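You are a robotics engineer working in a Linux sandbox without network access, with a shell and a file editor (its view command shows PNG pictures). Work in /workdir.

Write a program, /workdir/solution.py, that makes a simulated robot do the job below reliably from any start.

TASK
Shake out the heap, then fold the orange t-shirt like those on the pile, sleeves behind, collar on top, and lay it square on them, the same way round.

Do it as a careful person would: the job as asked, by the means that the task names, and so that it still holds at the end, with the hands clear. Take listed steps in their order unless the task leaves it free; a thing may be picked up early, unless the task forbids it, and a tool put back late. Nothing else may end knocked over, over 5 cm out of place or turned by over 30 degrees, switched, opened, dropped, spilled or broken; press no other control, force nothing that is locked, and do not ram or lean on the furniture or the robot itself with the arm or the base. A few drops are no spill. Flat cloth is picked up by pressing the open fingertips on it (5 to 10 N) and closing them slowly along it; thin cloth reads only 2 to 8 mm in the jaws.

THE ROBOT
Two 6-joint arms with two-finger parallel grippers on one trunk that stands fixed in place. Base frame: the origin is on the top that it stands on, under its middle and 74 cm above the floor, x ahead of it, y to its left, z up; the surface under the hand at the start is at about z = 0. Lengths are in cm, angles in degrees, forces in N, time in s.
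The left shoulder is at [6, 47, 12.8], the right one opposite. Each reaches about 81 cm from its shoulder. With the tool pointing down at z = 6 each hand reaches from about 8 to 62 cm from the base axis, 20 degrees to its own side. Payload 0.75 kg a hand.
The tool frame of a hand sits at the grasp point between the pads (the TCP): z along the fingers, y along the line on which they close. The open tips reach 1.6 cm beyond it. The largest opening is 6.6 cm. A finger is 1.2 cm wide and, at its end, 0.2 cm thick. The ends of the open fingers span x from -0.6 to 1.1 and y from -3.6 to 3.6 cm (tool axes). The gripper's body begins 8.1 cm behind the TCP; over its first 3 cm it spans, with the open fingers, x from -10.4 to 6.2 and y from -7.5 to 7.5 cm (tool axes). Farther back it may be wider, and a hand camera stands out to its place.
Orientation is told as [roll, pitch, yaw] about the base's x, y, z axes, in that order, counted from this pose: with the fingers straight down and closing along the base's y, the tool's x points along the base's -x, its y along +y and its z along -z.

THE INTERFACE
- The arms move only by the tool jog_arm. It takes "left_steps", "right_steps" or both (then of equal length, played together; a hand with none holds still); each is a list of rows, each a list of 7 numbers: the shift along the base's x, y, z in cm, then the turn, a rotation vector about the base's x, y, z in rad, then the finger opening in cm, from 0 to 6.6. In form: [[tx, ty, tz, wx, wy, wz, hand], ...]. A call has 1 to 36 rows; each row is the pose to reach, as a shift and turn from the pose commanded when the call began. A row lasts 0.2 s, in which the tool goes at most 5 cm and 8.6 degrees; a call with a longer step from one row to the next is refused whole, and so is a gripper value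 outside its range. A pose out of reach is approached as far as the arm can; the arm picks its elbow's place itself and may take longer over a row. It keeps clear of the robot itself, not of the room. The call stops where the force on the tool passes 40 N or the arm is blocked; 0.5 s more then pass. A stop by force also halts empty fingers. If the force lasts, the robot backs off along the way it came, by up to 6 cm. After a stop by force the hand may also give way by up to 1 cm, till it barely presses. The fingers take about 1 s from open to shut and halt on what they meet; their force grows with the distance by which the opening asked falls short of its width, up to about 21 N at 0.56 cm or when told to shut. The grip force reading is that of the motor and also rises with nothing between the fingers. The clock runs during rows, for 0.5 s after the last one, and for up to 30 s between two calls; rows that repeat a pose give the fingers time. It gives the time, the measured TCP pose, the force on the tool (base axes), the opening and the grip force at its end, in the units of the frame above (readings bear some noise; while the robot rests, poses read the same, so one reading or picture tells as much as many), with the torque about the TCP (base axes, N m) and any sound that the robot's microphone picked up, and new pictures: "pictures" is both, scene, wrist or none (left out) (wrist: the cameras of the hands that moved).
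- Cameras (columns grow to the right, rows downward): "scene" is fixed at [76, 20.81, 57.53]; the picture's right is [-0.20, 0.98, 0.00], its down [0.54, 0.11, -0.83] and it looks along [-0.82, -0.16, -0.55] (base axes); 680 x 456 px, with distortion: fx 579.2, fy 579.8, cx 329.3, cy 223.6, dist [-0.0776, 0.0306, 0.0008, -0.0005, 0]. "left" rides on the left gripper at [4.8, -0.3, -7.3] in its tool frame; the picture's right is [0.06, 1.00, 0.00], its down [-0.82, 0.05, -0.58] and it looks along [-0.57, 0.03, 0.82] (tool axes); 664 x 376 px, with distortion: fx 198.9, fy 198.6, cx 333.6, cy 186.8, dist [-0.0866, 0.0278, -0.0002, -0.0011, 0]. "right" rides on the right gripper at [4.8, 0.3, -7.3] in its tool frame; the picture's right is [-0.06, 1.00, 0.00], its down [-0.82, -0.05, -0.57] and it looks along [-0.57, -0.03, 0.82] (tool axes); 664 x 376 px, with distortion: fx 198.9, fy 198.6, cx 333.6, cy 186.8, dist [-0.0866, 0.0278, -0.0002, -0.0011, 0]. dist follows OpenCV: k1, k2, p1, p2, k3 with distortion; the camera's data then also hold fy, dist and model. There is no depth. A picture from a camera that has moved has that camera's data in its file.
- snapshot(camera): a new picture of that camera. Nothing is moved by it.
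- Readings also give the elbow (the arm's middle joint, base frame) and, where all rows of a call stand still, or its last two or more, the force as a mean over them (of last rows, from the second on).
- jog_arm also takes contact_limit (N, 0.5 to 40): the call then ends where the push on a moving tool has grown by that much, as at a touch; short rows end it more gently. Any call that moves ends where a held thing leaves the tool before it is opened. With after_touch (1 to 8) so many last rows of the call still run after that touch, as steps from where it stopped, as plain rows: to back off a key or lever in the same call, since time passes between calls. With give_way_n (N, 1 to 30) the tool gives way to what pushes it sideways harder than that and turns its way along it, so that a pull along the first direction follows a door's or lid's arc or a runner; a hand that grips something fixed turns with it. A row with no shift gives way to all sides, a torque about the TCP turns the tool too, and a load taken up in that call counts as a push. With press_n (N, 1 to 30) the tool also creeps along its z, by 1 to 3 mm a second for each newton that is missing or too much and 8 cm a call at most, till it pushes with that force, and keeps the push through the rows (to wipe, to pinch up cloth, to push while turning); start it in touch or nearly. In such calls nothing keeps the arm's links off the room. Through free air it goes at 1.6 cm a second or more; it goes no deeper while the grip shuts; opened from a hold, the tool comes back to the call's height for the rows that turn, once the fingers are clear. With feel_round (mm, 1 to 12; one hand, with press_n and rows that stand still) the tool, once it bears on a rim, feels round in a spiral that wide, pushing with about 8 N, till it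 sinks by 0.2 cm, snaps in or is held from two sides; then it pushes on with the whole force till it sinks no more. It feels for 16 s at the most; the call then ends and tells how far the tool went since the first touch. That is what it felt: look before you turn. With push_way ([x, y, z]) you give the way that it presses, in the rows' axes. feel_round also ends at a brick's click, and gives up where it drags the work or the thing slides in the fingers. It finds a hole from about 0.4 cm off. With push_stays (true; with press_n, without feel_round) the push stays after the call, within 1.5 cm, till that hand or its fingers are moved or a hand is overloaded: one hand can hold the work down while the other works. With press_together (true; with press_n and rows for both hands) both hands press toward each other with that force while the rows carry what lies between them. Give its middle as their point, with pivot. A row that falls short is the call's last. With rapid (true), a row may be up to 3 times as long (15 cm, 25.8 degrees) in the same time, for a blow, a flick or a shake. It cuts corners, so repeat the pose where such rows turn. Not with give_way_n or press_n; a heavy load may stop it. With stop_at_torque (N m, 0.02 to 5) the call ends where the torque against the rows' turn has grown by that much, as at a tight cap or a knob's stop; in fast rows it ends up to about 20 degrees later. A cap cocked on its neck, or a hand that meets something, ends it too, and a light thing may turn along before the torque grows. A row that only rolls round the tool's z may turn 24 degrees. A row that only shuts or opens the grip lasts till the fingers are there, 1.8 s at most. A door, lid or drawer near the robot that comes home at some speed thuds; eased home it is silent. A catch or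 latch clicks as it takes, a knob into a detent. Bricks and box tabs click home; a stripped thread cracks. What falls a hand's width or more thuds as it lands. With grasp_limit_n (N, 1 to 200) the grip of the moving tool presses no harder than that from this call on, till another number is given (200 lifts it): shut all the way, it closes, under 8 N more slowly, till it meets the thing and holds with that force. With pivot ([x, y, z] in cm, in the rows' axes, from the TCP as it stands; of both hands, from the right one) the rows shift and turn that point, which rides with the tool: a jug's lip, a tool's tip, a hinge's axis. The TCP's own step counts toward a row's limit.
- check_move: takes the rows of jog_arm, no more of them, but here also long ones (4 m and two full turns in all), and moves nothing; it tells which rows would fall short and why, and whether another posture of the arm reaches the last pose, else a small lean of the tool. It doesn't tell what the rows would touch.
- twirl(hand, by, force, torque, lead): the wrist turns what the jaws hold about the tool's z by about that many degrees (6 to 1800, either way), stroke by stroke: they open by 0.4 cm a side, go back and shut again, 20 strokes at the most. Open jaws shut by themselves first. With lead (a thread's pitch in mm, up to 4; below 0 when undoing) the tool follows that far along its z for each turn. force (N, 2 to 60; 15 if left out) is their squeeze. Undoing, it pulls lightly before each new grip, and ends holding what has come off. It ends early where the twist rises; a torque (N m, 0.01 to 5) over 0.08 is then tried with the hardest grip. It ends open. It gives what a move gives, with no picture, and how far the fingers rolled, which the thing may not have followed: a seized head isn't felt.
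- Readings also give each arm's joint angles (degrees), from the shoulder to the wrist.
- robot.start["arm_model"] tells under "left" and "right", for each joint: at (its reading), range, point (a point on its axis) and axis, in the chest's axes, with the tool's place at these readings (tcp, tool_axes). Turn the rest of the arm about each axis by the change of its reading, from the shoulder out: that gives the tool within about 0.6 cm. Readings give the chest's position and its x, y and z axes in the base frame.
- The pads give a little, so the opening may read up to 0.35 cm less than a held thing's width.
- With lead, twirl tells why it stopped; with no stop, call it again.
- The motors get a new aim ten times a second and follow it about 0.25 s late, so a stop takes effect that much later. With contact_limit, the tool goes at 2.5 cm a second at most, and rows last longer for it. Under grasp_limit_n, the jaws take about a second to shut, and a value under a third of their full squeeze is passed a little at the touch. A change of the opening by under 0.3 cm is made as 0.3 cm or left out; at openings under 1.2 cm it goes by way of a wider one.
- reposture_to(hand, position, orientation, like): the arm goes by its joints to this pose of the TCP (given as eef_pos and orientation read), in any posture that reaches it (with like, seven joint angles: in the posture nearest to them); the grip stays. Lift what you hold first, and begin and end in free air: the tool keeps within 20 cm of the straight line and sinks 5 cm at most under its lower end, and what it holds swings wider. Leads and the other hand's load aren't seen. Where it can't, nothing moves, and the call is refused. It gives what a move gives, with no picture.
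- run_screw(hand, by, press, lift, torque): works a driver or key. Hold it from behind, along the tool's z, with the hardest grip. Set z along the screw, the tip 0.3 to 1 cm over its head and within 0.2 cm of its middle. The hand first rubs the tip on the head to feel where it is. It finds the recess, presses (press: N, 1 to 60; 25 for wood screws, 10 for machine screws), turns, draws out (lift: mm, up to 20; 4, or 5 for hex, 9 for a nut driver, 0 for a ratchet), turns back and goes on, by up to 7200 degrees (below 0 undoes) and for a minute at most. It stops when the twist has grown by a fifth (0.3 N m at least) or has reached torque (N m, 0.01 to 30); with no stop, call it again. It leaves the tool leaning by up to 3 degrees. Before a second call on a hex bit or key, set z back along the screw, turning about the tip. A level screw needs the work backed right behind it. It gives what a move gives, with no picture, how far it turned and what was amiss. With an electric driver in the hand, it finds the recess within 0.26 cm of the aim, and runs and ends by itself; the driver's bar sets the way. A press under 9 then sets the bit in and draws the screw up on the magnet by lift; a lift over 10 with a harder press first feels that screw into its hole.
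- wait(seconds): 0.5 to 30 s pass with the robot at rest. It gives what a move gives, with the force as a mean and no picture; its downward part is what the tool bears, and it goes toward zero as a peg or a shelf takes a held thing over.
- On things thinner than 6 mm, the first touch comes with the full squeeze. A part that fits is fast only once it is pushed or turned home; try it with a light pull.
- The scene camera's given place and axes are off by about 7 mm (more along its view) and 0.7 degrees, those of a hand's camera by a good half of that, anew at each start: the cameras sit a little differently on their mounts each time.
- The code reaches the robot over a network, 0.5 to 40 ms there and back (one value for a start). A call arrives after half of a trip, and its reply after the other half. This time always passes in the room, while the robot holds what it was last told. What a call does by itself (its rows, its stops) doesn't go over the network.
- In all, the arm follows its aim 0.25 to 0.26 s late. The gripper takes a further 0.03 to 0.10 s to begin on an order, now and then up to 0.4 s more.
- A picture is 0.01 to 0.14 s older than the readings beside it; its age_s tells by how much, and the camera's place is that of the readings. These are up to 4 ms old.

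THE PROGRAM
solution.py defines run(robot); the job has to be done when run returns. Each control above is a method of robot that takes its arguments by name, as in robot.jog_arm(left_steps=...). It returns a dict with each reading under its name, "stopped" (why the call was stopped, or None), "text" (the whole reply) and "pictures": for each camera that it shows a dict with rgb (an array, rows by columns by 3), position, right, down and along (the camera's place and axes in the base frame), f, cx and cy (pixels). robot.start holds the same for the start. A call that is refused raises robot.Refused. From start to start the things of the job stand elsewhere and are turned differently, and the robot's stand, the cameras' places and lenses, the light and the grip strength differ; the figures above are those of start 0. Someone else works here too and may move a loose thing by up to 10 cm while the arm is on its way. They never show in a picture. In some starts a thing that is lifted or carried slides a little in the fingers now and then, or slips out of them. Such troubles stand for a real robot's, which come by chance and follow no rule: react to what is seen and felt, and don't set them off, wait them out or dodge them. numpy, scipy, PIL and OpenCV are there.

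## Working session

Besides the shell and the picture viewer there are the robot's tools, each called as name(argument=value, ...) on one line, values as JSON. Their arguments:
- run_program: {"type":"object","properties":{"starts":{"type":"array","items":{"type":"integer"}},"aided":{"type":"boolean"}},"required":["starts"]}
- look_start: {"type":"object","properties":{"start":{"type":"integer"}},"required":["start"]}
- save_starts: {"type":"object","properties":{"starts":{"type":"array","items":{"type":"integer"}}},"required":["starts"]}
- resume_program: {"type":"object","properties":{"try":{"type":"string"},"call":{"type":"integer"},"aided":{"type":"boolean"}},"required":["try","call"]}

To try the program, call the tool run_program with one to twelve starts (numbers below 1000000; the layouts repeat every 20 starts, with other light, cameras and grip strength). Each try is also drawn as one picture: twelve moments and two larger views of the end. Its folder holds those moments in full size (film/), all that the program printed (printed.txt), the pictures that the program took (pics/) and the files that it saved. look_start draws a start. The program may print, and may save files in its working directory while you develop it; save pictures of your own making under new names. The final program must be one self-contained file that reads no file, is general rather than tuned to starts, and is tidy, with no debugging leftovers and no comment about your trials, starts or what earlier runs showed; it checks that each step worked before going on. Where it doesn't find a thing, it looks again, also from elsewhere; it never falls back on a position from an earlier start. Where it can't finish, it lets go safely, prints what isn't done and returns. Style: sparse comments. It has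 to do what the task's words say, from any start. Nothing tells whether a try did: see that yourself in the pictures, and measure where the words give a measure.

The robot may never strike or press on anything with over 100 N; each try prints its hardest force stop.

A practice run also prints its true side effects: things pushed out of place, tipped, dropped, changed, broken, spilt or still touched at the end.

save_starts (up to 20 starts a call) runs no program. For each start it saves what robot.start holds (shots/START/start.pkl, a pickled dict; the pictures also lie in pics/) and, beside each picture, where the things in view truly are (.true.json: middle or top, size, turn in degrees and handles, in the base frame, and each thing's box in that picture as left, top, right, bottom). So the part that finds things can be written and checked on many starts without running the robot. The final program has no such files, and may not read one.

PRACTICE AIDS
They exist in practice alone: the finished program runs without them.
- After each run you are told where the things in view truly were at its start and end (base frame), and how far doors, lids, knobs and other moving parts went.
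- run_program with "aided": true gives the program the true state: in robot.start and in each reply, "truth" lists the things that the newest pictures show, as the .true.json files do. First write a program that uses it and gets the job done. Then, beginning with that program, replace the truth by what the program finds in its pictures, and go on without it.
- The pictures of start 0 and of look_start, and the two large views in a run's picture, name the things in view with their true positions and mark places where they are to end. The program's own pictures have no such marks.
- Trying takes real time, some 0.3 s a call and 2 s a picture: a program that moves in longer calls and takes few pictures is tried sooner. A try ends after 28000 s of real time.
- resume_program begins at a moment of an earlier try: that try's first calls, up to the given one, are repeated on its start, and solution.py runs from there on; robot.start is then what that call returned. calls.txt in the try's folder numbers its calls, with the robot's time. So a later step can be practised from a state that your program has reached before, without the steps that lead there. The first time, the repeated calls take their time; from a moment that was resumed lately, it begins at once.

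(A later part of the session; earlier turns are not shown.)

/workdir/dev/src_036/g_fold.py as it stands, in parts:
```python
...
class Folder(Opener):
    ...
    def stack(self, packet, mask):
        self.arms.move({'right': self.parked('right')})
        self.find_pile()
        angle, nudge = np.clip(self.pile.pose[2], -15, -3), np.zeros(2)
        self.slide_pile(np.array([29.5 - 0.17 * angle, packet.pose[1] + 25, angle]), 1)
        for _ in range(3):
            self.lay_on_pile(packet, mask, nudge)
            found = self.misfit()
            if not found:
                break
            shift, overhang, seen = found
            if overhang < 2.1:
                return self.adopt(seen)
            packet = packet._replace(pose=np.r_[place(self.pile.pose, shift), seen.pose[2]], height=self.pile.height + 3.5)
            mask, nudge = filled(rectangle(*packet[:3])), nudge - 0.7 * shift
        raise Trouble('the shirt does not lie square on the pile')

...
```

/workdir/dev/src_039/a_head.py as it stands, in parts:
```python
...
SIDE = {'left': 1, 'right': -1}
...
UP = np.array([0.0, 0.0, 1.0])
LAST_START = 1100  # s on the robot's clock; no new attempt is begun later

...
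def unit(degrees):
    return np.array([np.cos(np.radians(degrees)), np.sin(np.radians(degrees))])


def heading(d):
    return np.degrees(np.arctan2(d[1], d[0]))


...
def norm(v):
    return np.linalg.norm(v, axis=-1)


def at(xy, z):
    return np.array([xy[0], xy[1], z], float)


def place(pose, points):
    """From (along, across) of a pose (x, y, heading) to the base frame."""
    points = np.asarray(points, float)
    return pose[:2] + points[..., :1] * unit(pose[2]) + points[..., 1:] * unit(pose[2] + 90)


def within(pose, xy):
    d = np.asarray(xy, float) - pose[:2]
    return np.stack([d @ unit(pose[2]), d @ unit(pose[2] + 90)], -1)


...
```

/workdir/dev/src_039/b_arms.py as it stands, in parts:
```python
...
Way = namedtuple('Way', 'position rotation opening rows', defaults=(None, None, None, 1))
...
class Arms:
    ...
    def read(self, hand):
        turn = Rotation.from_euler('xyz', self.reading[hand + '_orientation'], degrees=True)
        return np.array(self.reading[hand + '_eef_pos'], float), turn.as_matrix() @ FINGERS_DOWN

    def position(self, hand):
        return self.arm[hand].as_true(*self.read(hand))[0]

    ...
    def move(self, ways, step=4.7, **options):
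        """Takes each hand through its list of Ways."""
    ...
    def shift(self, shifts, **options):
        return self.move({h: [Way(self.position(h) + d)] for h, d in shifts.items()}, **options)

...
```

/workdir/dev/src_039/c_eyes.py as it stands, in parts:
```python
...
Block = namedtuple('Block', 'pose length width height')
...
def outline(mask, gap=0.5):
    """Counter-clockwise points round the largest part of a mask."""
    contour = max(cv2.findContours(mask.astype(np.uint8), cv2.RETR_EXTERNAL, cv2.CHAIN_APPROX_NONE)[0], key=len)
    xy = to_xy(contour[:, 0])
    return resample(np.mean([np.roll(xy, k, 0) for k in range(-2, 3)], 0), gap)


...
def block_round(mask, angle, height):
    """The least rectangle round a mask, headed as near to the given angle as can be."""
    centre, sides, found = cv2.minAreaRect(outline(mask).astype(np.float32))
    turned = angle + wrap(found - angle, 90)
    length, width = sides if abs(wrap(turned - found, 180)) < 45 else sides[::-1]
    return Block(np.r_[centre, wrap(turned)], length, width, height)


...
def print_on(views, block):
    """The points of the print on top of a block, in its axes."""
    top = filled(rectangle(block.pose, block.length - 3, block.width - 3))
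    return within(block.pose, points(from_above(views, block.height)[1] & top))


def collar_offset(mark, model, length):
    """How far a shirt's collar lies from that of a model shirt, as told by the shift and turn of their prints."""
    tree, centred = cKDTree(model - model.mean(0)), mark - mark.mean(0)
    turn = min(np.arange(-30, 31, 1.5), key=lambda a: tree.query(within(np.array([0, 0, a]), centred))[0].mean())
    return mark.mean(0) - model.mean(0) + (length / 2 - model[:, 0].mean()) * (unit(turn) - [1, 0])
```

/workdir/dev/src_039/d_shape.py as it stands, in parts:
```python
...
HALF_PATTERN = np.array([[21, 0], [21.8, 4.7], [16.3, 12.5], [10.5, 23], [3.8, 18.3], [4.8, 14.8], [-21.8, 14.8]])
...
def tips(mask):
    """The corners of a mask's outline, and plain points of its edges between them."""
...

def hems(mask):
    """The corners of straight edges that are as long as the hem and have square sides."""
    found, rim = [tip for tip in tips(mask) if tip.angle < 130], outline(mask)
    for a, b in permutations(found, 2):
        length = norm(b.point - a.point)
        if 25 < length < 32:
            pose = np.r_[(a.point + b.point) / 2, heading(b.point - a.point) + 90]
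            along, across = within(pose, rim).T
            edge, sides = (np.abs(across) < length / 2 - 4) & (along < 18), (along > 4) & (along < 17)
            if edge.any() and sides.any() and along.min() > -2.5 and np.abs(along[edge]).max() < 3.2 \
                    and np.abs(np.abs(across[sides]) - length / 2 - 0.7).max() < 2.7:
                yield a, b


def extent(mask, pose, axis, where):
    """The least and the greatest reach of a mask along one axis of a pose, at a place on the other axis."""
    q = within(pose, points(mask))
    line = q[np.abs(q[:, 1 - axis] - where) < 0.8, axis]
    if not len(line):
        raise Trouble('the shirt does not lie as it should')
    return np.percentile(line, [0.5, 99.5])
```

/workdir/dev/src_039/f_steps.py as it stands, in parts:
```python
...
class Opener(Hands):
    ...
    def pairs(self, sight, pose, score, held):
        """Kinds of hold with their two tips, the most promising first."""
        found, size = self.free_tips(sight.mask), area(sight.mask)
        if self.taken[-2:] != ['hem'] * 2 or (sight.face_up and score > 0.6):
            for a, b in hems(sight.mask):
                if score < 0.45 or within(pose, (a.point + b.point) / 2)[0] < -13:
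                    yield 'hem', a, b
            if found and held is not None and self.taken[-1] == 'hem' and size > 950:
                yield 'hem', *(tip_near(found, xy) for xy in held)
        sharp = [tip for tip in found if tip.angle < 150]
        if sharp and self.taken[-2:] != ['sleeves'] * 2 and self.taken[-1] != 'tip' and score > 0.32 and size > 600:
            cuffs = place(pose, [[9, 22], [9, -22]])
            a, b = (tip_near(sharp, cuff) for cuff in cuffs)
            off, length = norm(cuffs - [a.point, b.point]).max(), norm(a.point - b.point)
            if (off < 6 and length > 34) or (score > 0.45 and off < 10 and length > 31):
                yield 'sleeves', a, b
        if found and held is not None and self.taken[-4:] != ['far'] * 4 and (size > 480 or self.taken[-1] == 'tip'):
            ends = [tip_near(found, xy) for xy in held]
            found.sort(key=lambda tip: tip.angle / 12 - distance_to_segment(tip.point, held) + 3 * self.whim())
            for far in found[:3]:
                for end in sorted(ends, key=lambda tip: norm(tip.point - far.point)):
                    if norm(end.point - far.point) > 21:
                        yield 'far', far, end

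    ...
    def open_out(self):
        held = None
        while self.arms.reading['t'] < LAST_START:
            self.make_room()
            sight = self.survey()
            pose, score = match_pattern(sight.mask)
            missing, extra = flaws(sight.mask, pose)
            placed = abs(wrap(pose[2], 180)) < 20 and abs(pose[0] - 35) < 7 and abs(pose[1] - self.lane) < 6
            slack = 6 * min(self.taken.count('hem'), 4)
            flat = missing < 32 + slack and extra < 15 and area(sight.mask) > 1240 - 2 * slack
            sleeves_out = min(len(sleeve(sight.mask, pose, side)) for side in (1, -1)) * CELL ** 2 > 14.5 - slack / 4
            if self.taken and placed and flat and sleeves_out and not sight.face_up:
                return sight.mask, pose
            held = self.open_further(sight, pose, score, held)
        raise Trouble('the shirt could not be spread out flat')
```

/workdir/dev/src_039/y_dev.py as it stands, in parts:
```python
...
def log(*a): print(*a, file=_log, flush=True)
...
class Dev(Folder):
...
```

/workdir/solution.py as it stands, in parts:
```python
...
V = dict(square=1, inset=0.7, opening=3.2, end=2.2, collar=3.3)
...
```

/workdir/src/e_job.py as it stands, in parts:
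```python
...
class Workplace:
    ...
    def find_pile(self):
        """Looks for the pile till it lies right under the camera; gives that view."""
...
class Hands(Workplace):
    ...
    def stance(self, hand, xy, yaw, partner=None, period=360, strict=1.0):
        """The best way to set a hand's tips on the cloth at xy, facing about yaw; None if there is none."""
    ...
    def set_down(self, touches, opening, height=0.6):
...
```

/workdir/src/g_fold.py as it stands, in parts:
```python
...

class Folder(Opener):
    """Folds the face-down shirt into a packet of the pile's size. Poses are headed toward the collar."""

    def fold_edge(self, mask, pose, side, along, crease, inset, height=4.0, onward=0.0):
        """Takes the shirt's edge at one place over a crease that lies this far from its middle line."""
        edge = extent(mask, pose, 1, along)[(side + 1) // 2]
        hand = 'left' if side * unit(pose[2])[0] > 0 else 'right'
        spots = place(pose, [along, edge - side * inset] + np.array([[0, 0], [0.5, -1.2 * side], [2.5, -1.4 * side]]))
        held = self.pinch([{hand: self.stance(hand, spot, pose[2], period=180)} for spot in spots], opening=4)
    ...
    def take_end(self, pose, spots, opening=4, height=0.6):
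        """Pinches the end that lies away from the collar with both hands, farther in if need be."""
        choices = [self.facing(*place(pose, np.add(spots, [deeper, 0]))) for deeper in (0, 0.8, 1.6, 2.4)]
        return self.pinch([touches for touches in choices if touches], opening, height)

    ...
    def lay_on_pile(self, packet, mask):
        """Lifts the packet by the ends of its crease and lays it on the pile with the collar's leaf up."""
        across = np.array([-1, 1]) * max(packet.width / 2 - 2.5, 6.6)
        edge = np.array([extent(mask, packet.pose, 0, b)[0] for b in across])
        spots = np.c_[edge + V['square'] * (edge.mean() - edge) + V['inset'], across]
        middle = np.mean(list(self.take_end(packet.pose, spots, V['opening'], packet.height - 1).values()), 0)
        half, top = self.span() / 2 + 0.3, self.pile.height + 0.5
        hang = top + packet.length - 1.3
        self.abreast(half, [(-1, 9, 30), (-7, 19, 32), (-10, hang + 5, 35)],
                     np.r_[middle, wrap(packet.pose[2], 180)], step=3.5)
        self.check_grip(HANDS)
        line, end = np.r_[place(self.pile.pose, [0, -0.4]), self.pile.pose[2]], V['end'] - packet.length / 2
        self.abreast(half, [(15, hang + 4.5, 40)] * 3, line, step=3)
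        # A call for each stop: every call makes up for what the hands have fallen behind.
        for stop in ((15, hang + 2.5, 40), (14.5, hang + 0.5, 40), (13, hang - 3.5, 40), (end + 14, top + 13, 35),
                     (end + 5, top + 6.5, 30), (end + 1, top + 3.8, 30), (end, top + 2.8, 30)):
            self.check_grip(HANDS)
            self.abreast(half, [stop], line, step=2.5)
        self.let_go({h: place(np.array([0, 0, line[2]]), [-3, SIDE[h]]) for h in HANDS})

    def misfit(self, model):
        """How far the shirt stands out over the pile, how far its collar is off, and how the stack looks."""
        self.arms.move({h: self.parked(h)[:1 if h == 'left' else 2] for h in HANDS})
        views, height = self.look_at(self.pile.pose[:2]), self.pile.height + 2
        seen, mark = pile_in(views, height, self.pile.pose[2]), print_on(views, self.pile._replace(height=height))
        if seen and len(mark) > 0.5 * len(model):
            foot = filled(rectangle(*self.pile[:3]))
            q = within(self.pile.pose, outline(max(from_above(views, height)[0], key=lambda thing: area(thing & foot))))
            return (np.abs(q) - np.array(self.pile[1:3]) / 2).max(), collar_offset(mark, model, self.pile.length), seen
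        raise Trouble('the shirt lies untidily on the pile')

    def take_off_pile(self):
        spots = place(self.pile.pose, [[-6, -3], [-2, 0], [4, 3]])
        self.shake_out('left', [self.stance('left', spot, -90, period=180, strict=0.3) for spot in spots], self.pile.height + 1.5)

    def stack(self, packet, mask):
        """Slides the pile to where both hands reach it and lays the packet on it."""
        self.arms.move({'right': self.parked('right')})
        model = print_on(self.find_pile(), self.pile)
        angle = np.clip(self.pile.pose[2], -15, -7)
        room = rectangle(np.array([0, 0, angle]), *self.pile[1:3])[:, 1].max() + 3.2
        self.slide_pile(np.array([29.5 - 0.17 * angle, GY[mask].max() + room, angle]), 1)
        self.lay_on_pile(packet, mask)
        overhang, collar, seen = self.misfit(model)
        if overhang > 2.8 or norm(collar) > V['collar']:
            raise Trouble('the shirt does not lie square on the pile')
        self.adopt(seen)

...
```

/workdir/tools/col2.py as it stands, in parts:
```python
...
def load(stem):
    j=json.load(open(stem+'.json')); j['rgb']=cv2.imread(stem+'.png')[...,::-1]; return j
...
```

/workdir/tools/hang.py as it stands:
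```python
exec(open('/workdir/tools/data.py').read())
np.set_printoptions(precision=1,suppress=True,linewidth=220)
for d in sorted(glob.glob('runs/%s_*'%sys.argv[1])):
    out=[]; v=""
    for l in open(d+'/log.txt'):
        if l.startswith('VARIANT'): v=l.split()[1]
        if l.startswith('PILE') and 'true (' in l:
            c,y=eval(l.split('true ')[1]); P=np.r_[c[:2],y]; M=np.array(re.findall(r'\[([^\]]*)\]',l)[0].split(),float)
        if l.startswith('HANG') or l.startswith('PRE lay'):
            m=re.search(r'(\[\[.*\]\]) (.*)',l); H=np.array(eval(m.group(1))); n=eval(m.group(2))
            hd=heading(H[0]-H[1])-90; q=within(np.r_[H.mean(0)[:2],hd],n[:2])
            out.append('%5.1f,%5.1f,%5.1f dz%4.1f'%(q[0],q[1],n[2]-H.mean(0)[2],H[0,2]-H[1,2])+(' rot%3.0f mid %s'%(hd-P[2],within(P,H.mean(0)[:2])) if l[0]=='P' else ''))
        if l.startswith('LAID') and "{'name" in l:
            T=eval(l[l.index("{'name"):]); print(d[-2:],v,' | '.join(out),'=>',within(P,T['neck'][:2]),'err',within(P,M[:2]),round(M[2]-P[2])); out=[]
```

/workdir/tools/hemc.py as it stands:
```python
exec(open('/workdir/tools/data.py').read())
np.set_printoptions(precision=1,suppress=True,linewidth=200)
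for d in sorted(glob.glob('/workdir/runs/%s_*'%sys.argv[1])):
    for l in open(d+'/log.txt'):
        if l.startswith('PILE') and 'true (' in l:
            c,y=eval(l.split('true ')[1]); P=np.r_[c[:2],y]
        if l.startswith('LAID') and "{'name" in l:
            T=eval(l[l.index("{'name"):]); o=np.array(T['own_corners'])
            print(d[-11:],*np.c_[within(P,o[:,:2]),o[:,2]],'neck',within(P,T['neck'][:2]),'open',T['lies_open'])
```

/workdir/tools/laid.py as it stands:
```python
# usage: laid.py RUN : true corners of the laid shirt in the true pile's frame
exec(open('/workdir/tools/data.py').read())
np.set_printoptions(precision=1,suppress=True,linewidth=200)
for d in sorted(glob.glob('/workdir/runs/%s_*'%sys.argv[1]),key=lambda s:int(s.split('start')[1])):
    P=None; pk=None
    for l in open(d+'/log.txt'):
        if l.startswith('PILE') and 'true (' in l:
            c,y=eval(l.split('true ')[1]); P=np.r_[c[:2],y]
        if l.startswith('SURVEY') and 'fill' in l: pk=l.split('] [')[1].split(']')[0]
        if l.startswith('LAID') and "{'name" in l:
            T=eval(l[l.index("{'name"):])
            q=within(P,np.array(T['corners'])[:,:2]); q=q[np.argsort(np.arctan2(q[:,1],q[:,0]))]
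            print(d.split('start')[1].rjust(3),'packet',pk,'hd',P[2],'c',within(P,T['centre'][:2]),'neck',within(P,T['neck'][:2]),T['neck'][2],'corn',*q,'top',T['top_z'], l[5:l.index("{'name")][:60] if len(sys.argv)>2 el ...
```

View /workdir/v/a.png

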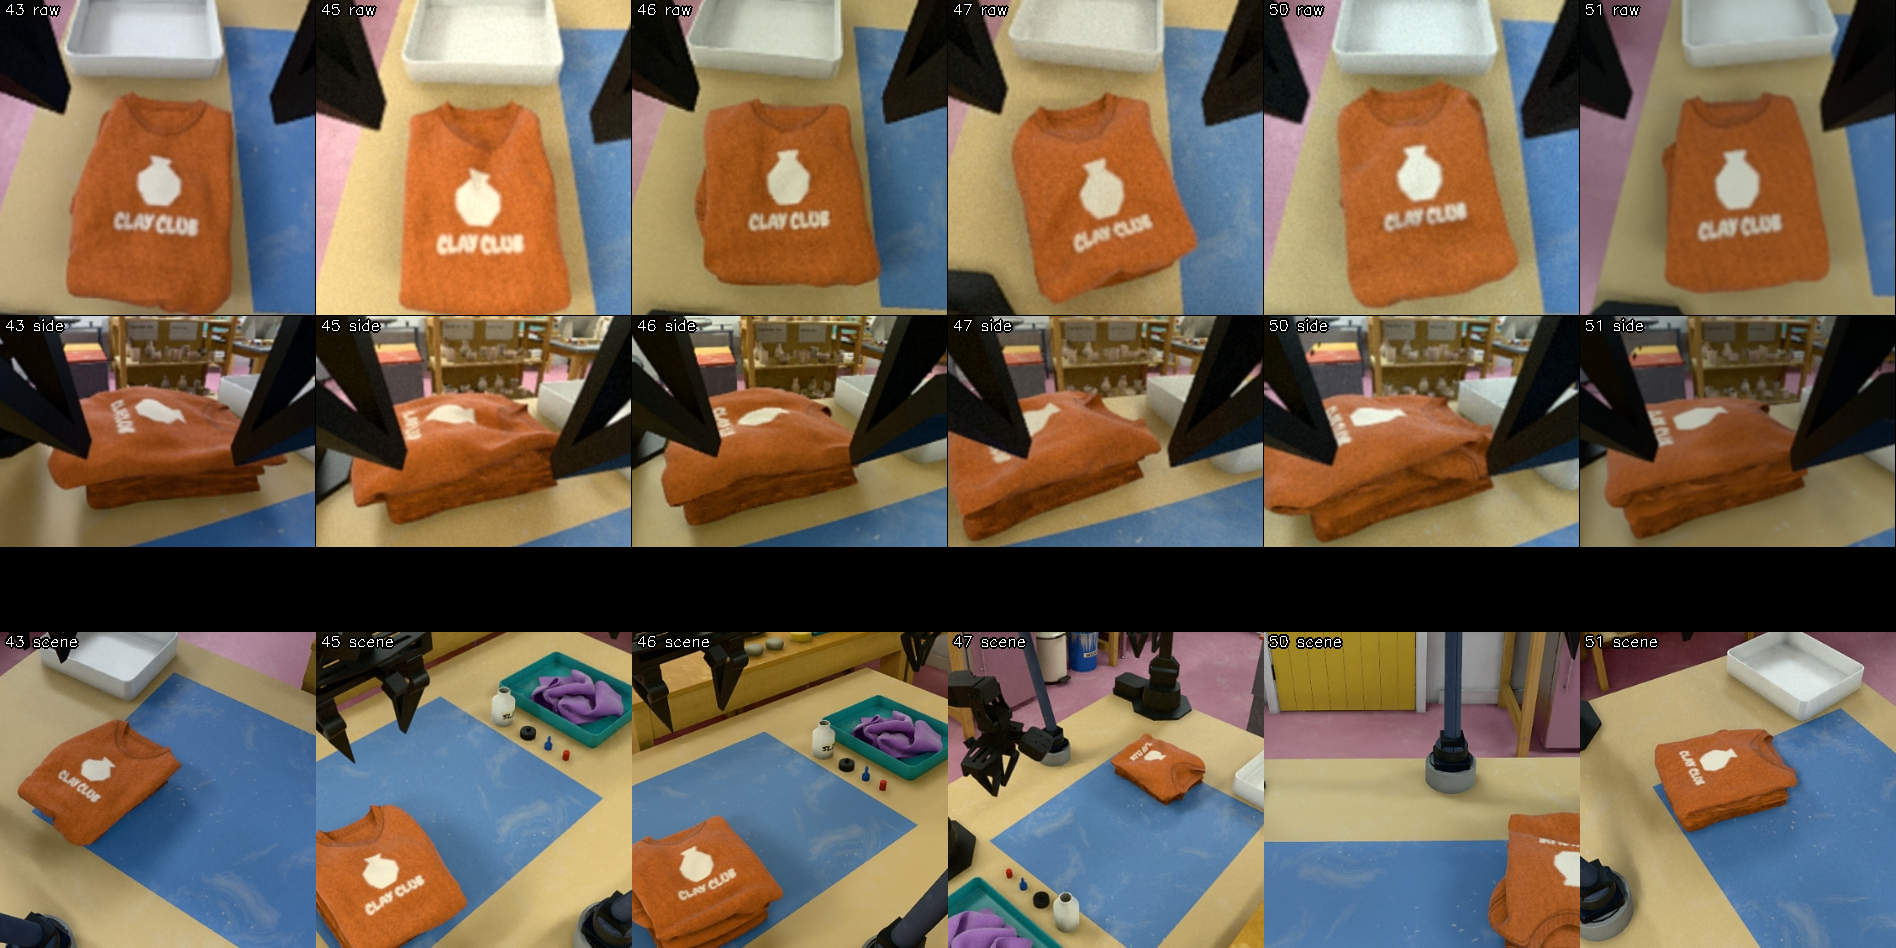

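View /workdir/v/b.png

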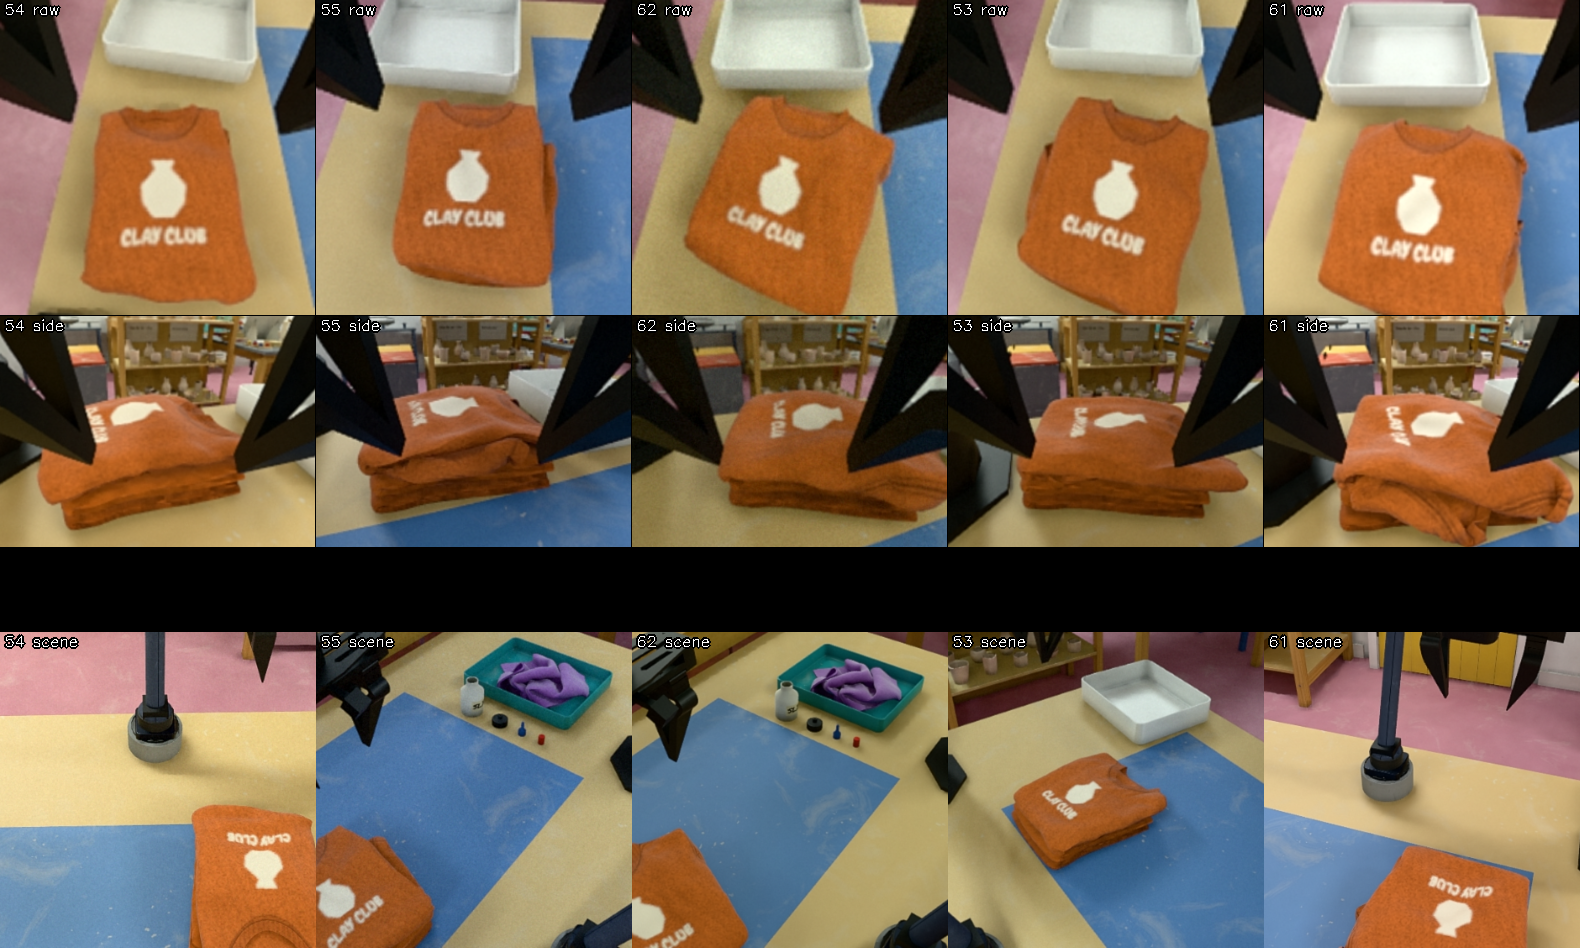

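```bash
cd /workdir && python3 - <<'E'
import re
def sub(f,a,b,n=1):
    s=open(f).read(); assert s.count(a)>=1,(f,a); open(f,'w').write(s.replace(a,b) if n==0 else s.replace(a,b,n))
f='src/d_shape.py'; s=open(f).read()
i=s.index('def hems('); j=s.index('def extent(')
s=s[:i]+'''def hems(mask, pose, score):
    """The corners of straight edges as long as the hem that have square sides or lie where the pattern's hem does."""
    found, rim = [tip for tip in tips(mask) if tip.angle < 130], outline(mask)
    corners = place(pose, HALF_PATTERN[-1] * [[1, 1], [1, -1]])
    for a, b in permutations(found, 2):
        length, middle = norm(b.point - a.point), (a.point + b.point) / 2
        along, across = within(np.r_[middle, heading(b.point - a.point) + 90], rim).T
        edge, sides = (np.abs(across) < length / 2 - 4) & (along < 12), (along > 4) & (along < 17)
        if 24 < length < 32.5 and edge.any() and sides.any() and along.min() > -2.5 and np.abs(along[edge]).max() < 3.2:
            squared = length > 25 and np.abs(np.abs(across[sides]) - length / 2 - 0.7).max() < 2.7
            if score < 0.45 or within(pose, middle)[0] < -13:
                if squared or (score > 0.45 and norm(corners - [a.point, b.point]).max() < 5.5):
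                    yield a, b


'''+s[j:]
open(f,'w').write(s)
sub('src/f_steps.py','''            for a, b in hems(sight.mask):
                if score < 0.45 or within(pose, (a.point + b.point) / 2)[0] < -13:
                    yield 'hem', a, b
''','''            for a, b in hems(sight.mask, pose, score):
                yield 'hem', a, b
''')
sub('src/f_steps.py',"< LAST_START:","< GIVE_UP:")
sub('src/a_head.py',"LAST_START = 1100  # s on the robot's clock; no new attempt is begun later","LAST_START, GIVE_UP = 1300, 1900  # s on the robot's clock: the job isn't begun anew, the shirt isn't spread any more")
g='src/g_fold.py'
sub(g,"""        spots = np.c_[edge + V['square'] * (edge.mean() - edge) + V['inset'], across]
        middle = np.mean(list(self.take_end(packet.pose, spots, V['opening'], packet.height - 1).values()), 0)""",
"""        spots = np.c_[0.7 * edge + 0.3 * edge.mean() + 1.3, across]
        middle = np.mean(list(self.take_end(packet.pose, spots, 5, packet.height - 1).values()), 0)""")
sub(g,"V['end'] - packet.length / 2","3.4 - packet.length / 2")
sub(g,"[-3, SIDE[h]]","[-3.5, SIDE[h]]")
sub(g,"""    def take_off_pile(self):""",'''    def straighten(self, off):
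        """Draws the collar's end of the stacked shirt back to the middle, by its leading shoulder."""
        side, pose = -np.sign(off), self.pile.pose
        touch = self.stance('left', place(pose, [7.5, 0.75 * off + 5.5 * side]), pose[2] - 90)
        self.set_down({'left': touch}, 0, self.pile.height + 2.5)
        goal = self.arms.position('left') + at(side * (min(0.7 * abs(off), 3.5) + 1) * unit(pose[2] + 90), 0)
        self.arms.move({'left': [Way(rows=6), Way(goal, rows=5), Way(rows=2)]}, press_n=2)
        self.arms.shift({'left': 10 * UP})

    def take_off_pile(self):''')
sub(g,"""        if overhang > 2.8 or norm(collar) > V['collar']:
""","""        for _ in range(3):
            if 1.5 < abs(collar[1]) < 7:
                self.straighten(collar[1])
                overhang, collar, seen = self.misfit(model)
        if overhang > (2.3 if self.arms.reading['t'] < LAST_START / 1.5 else 2.7) or np.abs(collar).max() > 2.4:
""")
sub(g,"collar_offset(mark, model, self.pile.length), seen","collar_offset(mark, model, self.pile.length) - PRINT_BIAS, seen")
sub(g,"class Folder(Opener):","PRINT_BIAS = np.array([1.7, -0.4])  # the print on a soft fold lies higher than the plane on which it is measured\n\n\nclass Folder(Opener):")
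E
cat > src/z2.py <<'E'
def restore(job, run, survey, pile):
    d = '/workdir/runs/' + run; D = pickle.load(open(f'{d}/{survey}.pkl', 'rb'))
    l = [l for l in open(d + '/log.txt') if l.startswith('PLACES')][0]
    g = [np.array(x.split(), float) for x in re.findall(r'\[([^\]]*)\]', l)[:3]]
    job.mat, job.lane = D['mat'], D['lane']; job.arms.arm['left'].offsets, job.arms.arm['right'].offsets = g[1:3]
    job.pile = Block(*D['pile'])._replace(pose=np.array(pile, float))
    return D
def run(robot):
    job = Dev(robot); D = restore(job, '042_start60', 'o115', [32.3, 15.7, -8.0])
    model = print_on(job.find_pile(), job.pile)
    job.lay_on_pile(block_round(D['mask'], 180, 3.0), D['mask'])
    over, collar, seen = job.misfit(model)
    for i in range(2):
        if abs(collar[1]) < 1.5: break
        job.straighten(collar[1])
        over, collar, seen = job.misfit(model)
E
tools/build.sh z2; cat tools/exp.sh; grep -h '^LAID' runs/042_*/log.txt | cut -c1-75
```

```text
#!/bin/bash
# usage: exp.sh RUN... : lay experiments
cd /workdir; for r in "$@"; do python3 tools/hang.py $r; python3 tools/laid.py $r | cut -c20-; python3 tools/hemc.py $r; grep -hE '\[(nudge|pinch|straighten)\]|>|TROUBLE' runs/${r}_*/log.txt | cut -c1-150; done
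python3 - "$@" <<'P'
exec(open('/workdir/tools/data.py').read())
ims=[];n=[]
for r in sys.argv[1:]:
  d=glob.glob('runs/%s_*'%r)[0]
  for f in sorted(glob.glob(d+'/s*_laid.png')):
    k=int(f.split('/s')[-1][:3]); ims+=[cv2.imread(sorted(glob.glob(d+'/s*_hang.png'))[0]),cv2.resize(cv2.imread(f'{d}/q{k-1:03d}.png')[110:290,140:330],None,fx=2.5,fy=2.5),cv2.imread(f)]; n+=[r]*3
mont(ims,3,'v/a.png',.7,n)
P
LAID (np.float64(2.8), array([ 3.8, -3.9]), array([32. , 16.4, -4.2])) {'na
LAID (np.float64(1.8), array([ 3.3, -2.6]), array([30.5, 18.7, -8.6])) {'na
LAID (np.float64(2.1), array([3.7, 0.2]), array([29.8, 18.6,  3.6])) {'name
LAID (np.float64(0.7), array([2.6, 0.6]), array([30.7, 13.9, -2. ])) {'name
LAID (np.float64(1.8), array([3.2, 0.8]), array([32.2, 13. , -6.4])) {'name
LAID (np.float64(2.5), array([ 3.5, -0.2]), array([31.7, 14.8, -8.9])) {'na
LAID (np.float64(2.8), array([ 2.1, -2. ]), array([ 32.5,  13.6, -12.8])) {
LAID (np.float64(2.0), array([3.2, 2. ]), array([30.9, 12.5,  0.1])) {'name
LAID (np.float64(2.9), array([ 1.9, -8.2]), array([ 33. ,  15.4, -12.3])) {
LAID (np.float64(1.5), array([3.3, 0.4]), array([ 30.1,  19.2, -11.3])) {'n
LAID (np.float64(2.6), array([3.2, 1.6]), array([29.5, 19.9, -1.1])) {'name
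LAID (np.float64(2.0), array([ 2.6, -0.5]), array([ 32.5,  16.5, -14.3])) {
```

resume_program(try="042_start60", call=125, aided=true)

```text
start 60: the program ran to its end; ended at 389 s after 37 calls; force stops 0; side effects: club pile was pushed out of place; picture: runs/049_start60/film.png
truly, at the start (base frame, cm): orange t-shirt middle [29.5, 8.0, 3.2], its own corners (two of the hem, then the upper outer ends) [[22.5, 7.8, 0.2], [28.6, 7.9, 0.2], [32.5, -1.6, 0.1], [23.8, 16.0, 0.5]], the middle of its top edge [37.9, 8.2, 0.3], 19% lying open; folded orange t-shirt middle [34.8, 32.9, 3.1], turned -85.0 degrees; folded orange t-shirt middle [35.0, 32.3, 1.0], turned -88.0 degrees; trailer nozzle middle [35.0, -28.8, 1.7], turned -90.0 degrees; nozzle cap middle [30.2, -28.8, 1.0], turned -90.0 degrees; trailer lid middle [40.8, -28.8, 1.3], turned -90.0 degrees; slip trailer bottle middle [48.5, -28.8, 4.2], turned -90.0 degrees; shirt basket middle [62.8, 44.6, 3.0], turned -86.0 degrees
truly, at the end (base frame, cm): orange t-shirt middle [31.4, 16.0, 5.5], its own corners (two of the hem, then the upper outer ends) [[37.3, 22.9, 5.0], [40.2, 7.4, 4.3], [35.0, 18.0, 6.9], [36.4, 19.8, 5.5]], the middle of its top edge [43.9, 12.9, 4.5], 30% lying open; nozzle cap middle [30.2, -28.8, 1.0], turned -90.0 degrees; trailer nozzle middle [35.0, -28.8, 1.7], turned -90.0 degrees; purple towel middle [40.4, -45.8, 2.4], its own corners [[32.3, -47.5, 0.7], [42.9, -38.2, 0.8], [54.0, -48.1, 0.7], [34.3, -56.0, 1.0]], 30% lying open; trailer lid middle [40.8, -28.8, 1.3], turned -90.0 degrees; teal tray middle [42.0, -46.5, 2.0], turned 0.0 degrees; slip trailer bottle middle [48.5, -28.8, 4.2], turned -90.0 degrees; folded orange t-shirt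 middle [33.0, 15.8, 3.1], turned -99.0 degrees; folded orange t-shirt middle [33.5, 15.4, 1.0], turned -98.0 degrees
```

```bash
cd /workdir && tools/exp.sh 049; grep -h '^LAID' runs/049_*/log.txt | cut -c1-75
```

```text
60    1.1, -2.1,-22.6 dz 0.4 |   2.9, -1.9,-22.1 dz 0.7 |   2.2, -1.8,-22.0 dz 0.4 |   9.2, -1.6,-16.5 dz 1.7 |  19.2, -4.3, -2.8 dz-0.8 rot -0 mid [-8.7 -0.3] => [10.5 -4.8] err [-0.6  0. ] 0
60   => [11.2 -1.7] err [-0.6  0. ] 0
60   => [11.2 -1.2] err [-0.6  0. ] 0
-9.0 c [-2.1 -1. ] neck [10.5 -4.8] 4.8 corn [-11.9  -9.4] [10.5 -9.4] [11.3  2.7] [-10.9   8.7] top 7.8 
-9.0 c [-1.6 -0.2] neck [11.2 -1.7] 4.5 corn [-10.2  -9.5] [  9.4 -10.5] [11.   6.2] [-11.2   8.8] top 7.9 
-9.0 c [-1.6 -0.1] neck [11.2 -1.2] 4.5 corn [-10.1  -9.5] [  9.7 -10.1] [11.4  5.9] [-11.2   8.8] top 8.1 
049_start60 [3.6 6.2 5.6] [ 8.  -8.3  4.4] [1.3 0.8 7. ] [2.6 3.2 6. ] neck [10.5 -4.8] open 0.3
049_start60 [3.2 7.6 5.1] [ 8.4 -7.2  4.3] [1.6 2.4 6.9] [2.7 4.5 5.5] neck [11.2 -1.7] open 0.3
049_start60 [3.1 7.7 5. ] [ 8.4 -7.2  4.3] [1.6 2.5 6.9] [2.7 4.5 5.5] neck [11.2 -1.2] open 0.3
#4 [pinch] t=336.7 r=47 n=9 l [40.6 -0.5  2. ] [  0 -29 -97] F[-2  3  8] w1.54 | r [ 39.2 -14.3   2.5] [ -1 -30  86] F[-4 -1  7] w1.13
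#5 [pinch] t=338.2 r=57 n=2 l [40.5 -0.   2.5] [ -2 -27 -96] F[ 2 -2 -3] w0.85 | r [ 39.  -14.8   3.6] [  1 -29  85] F[ 1  0 -4] w0.8
#26 [straighten] t=369.0 r=198 n=13 l [40.5 19.9  6.1] [ -1   2 -97] F[ 4 -7  5] w0.04
#27 [straighten] t=370.2 r=205 n=3 l [40.9 20.8 15.2] [ -2   3 -96] F[ 1 -1 -3] w0.04
#33 [straighten] t=383.2 r=231 n=13 l [40.6 20.8  6.1] [ -1   2 -97] F[ 5 -7  5] w0.0
#34 [straighten] t=384.4 r=237 n=3 l [40.8 21.5 15. ] [ -2   3 -96] F[ 0  0 -3] w0.0
LAID (np.float64(2.3), array([-0.8, -6. ]), array([ 32.3,  15.6, -10.5])) {
LAID (np.float64(2.0), array([ 0.5, -2.1]), array([ 32.2,  16.4, -15.3])) {
LAID (np.float64(2.0), array([ 0.7, -0.4]), array([ 32.3,  16.4, -14.5])) {
```

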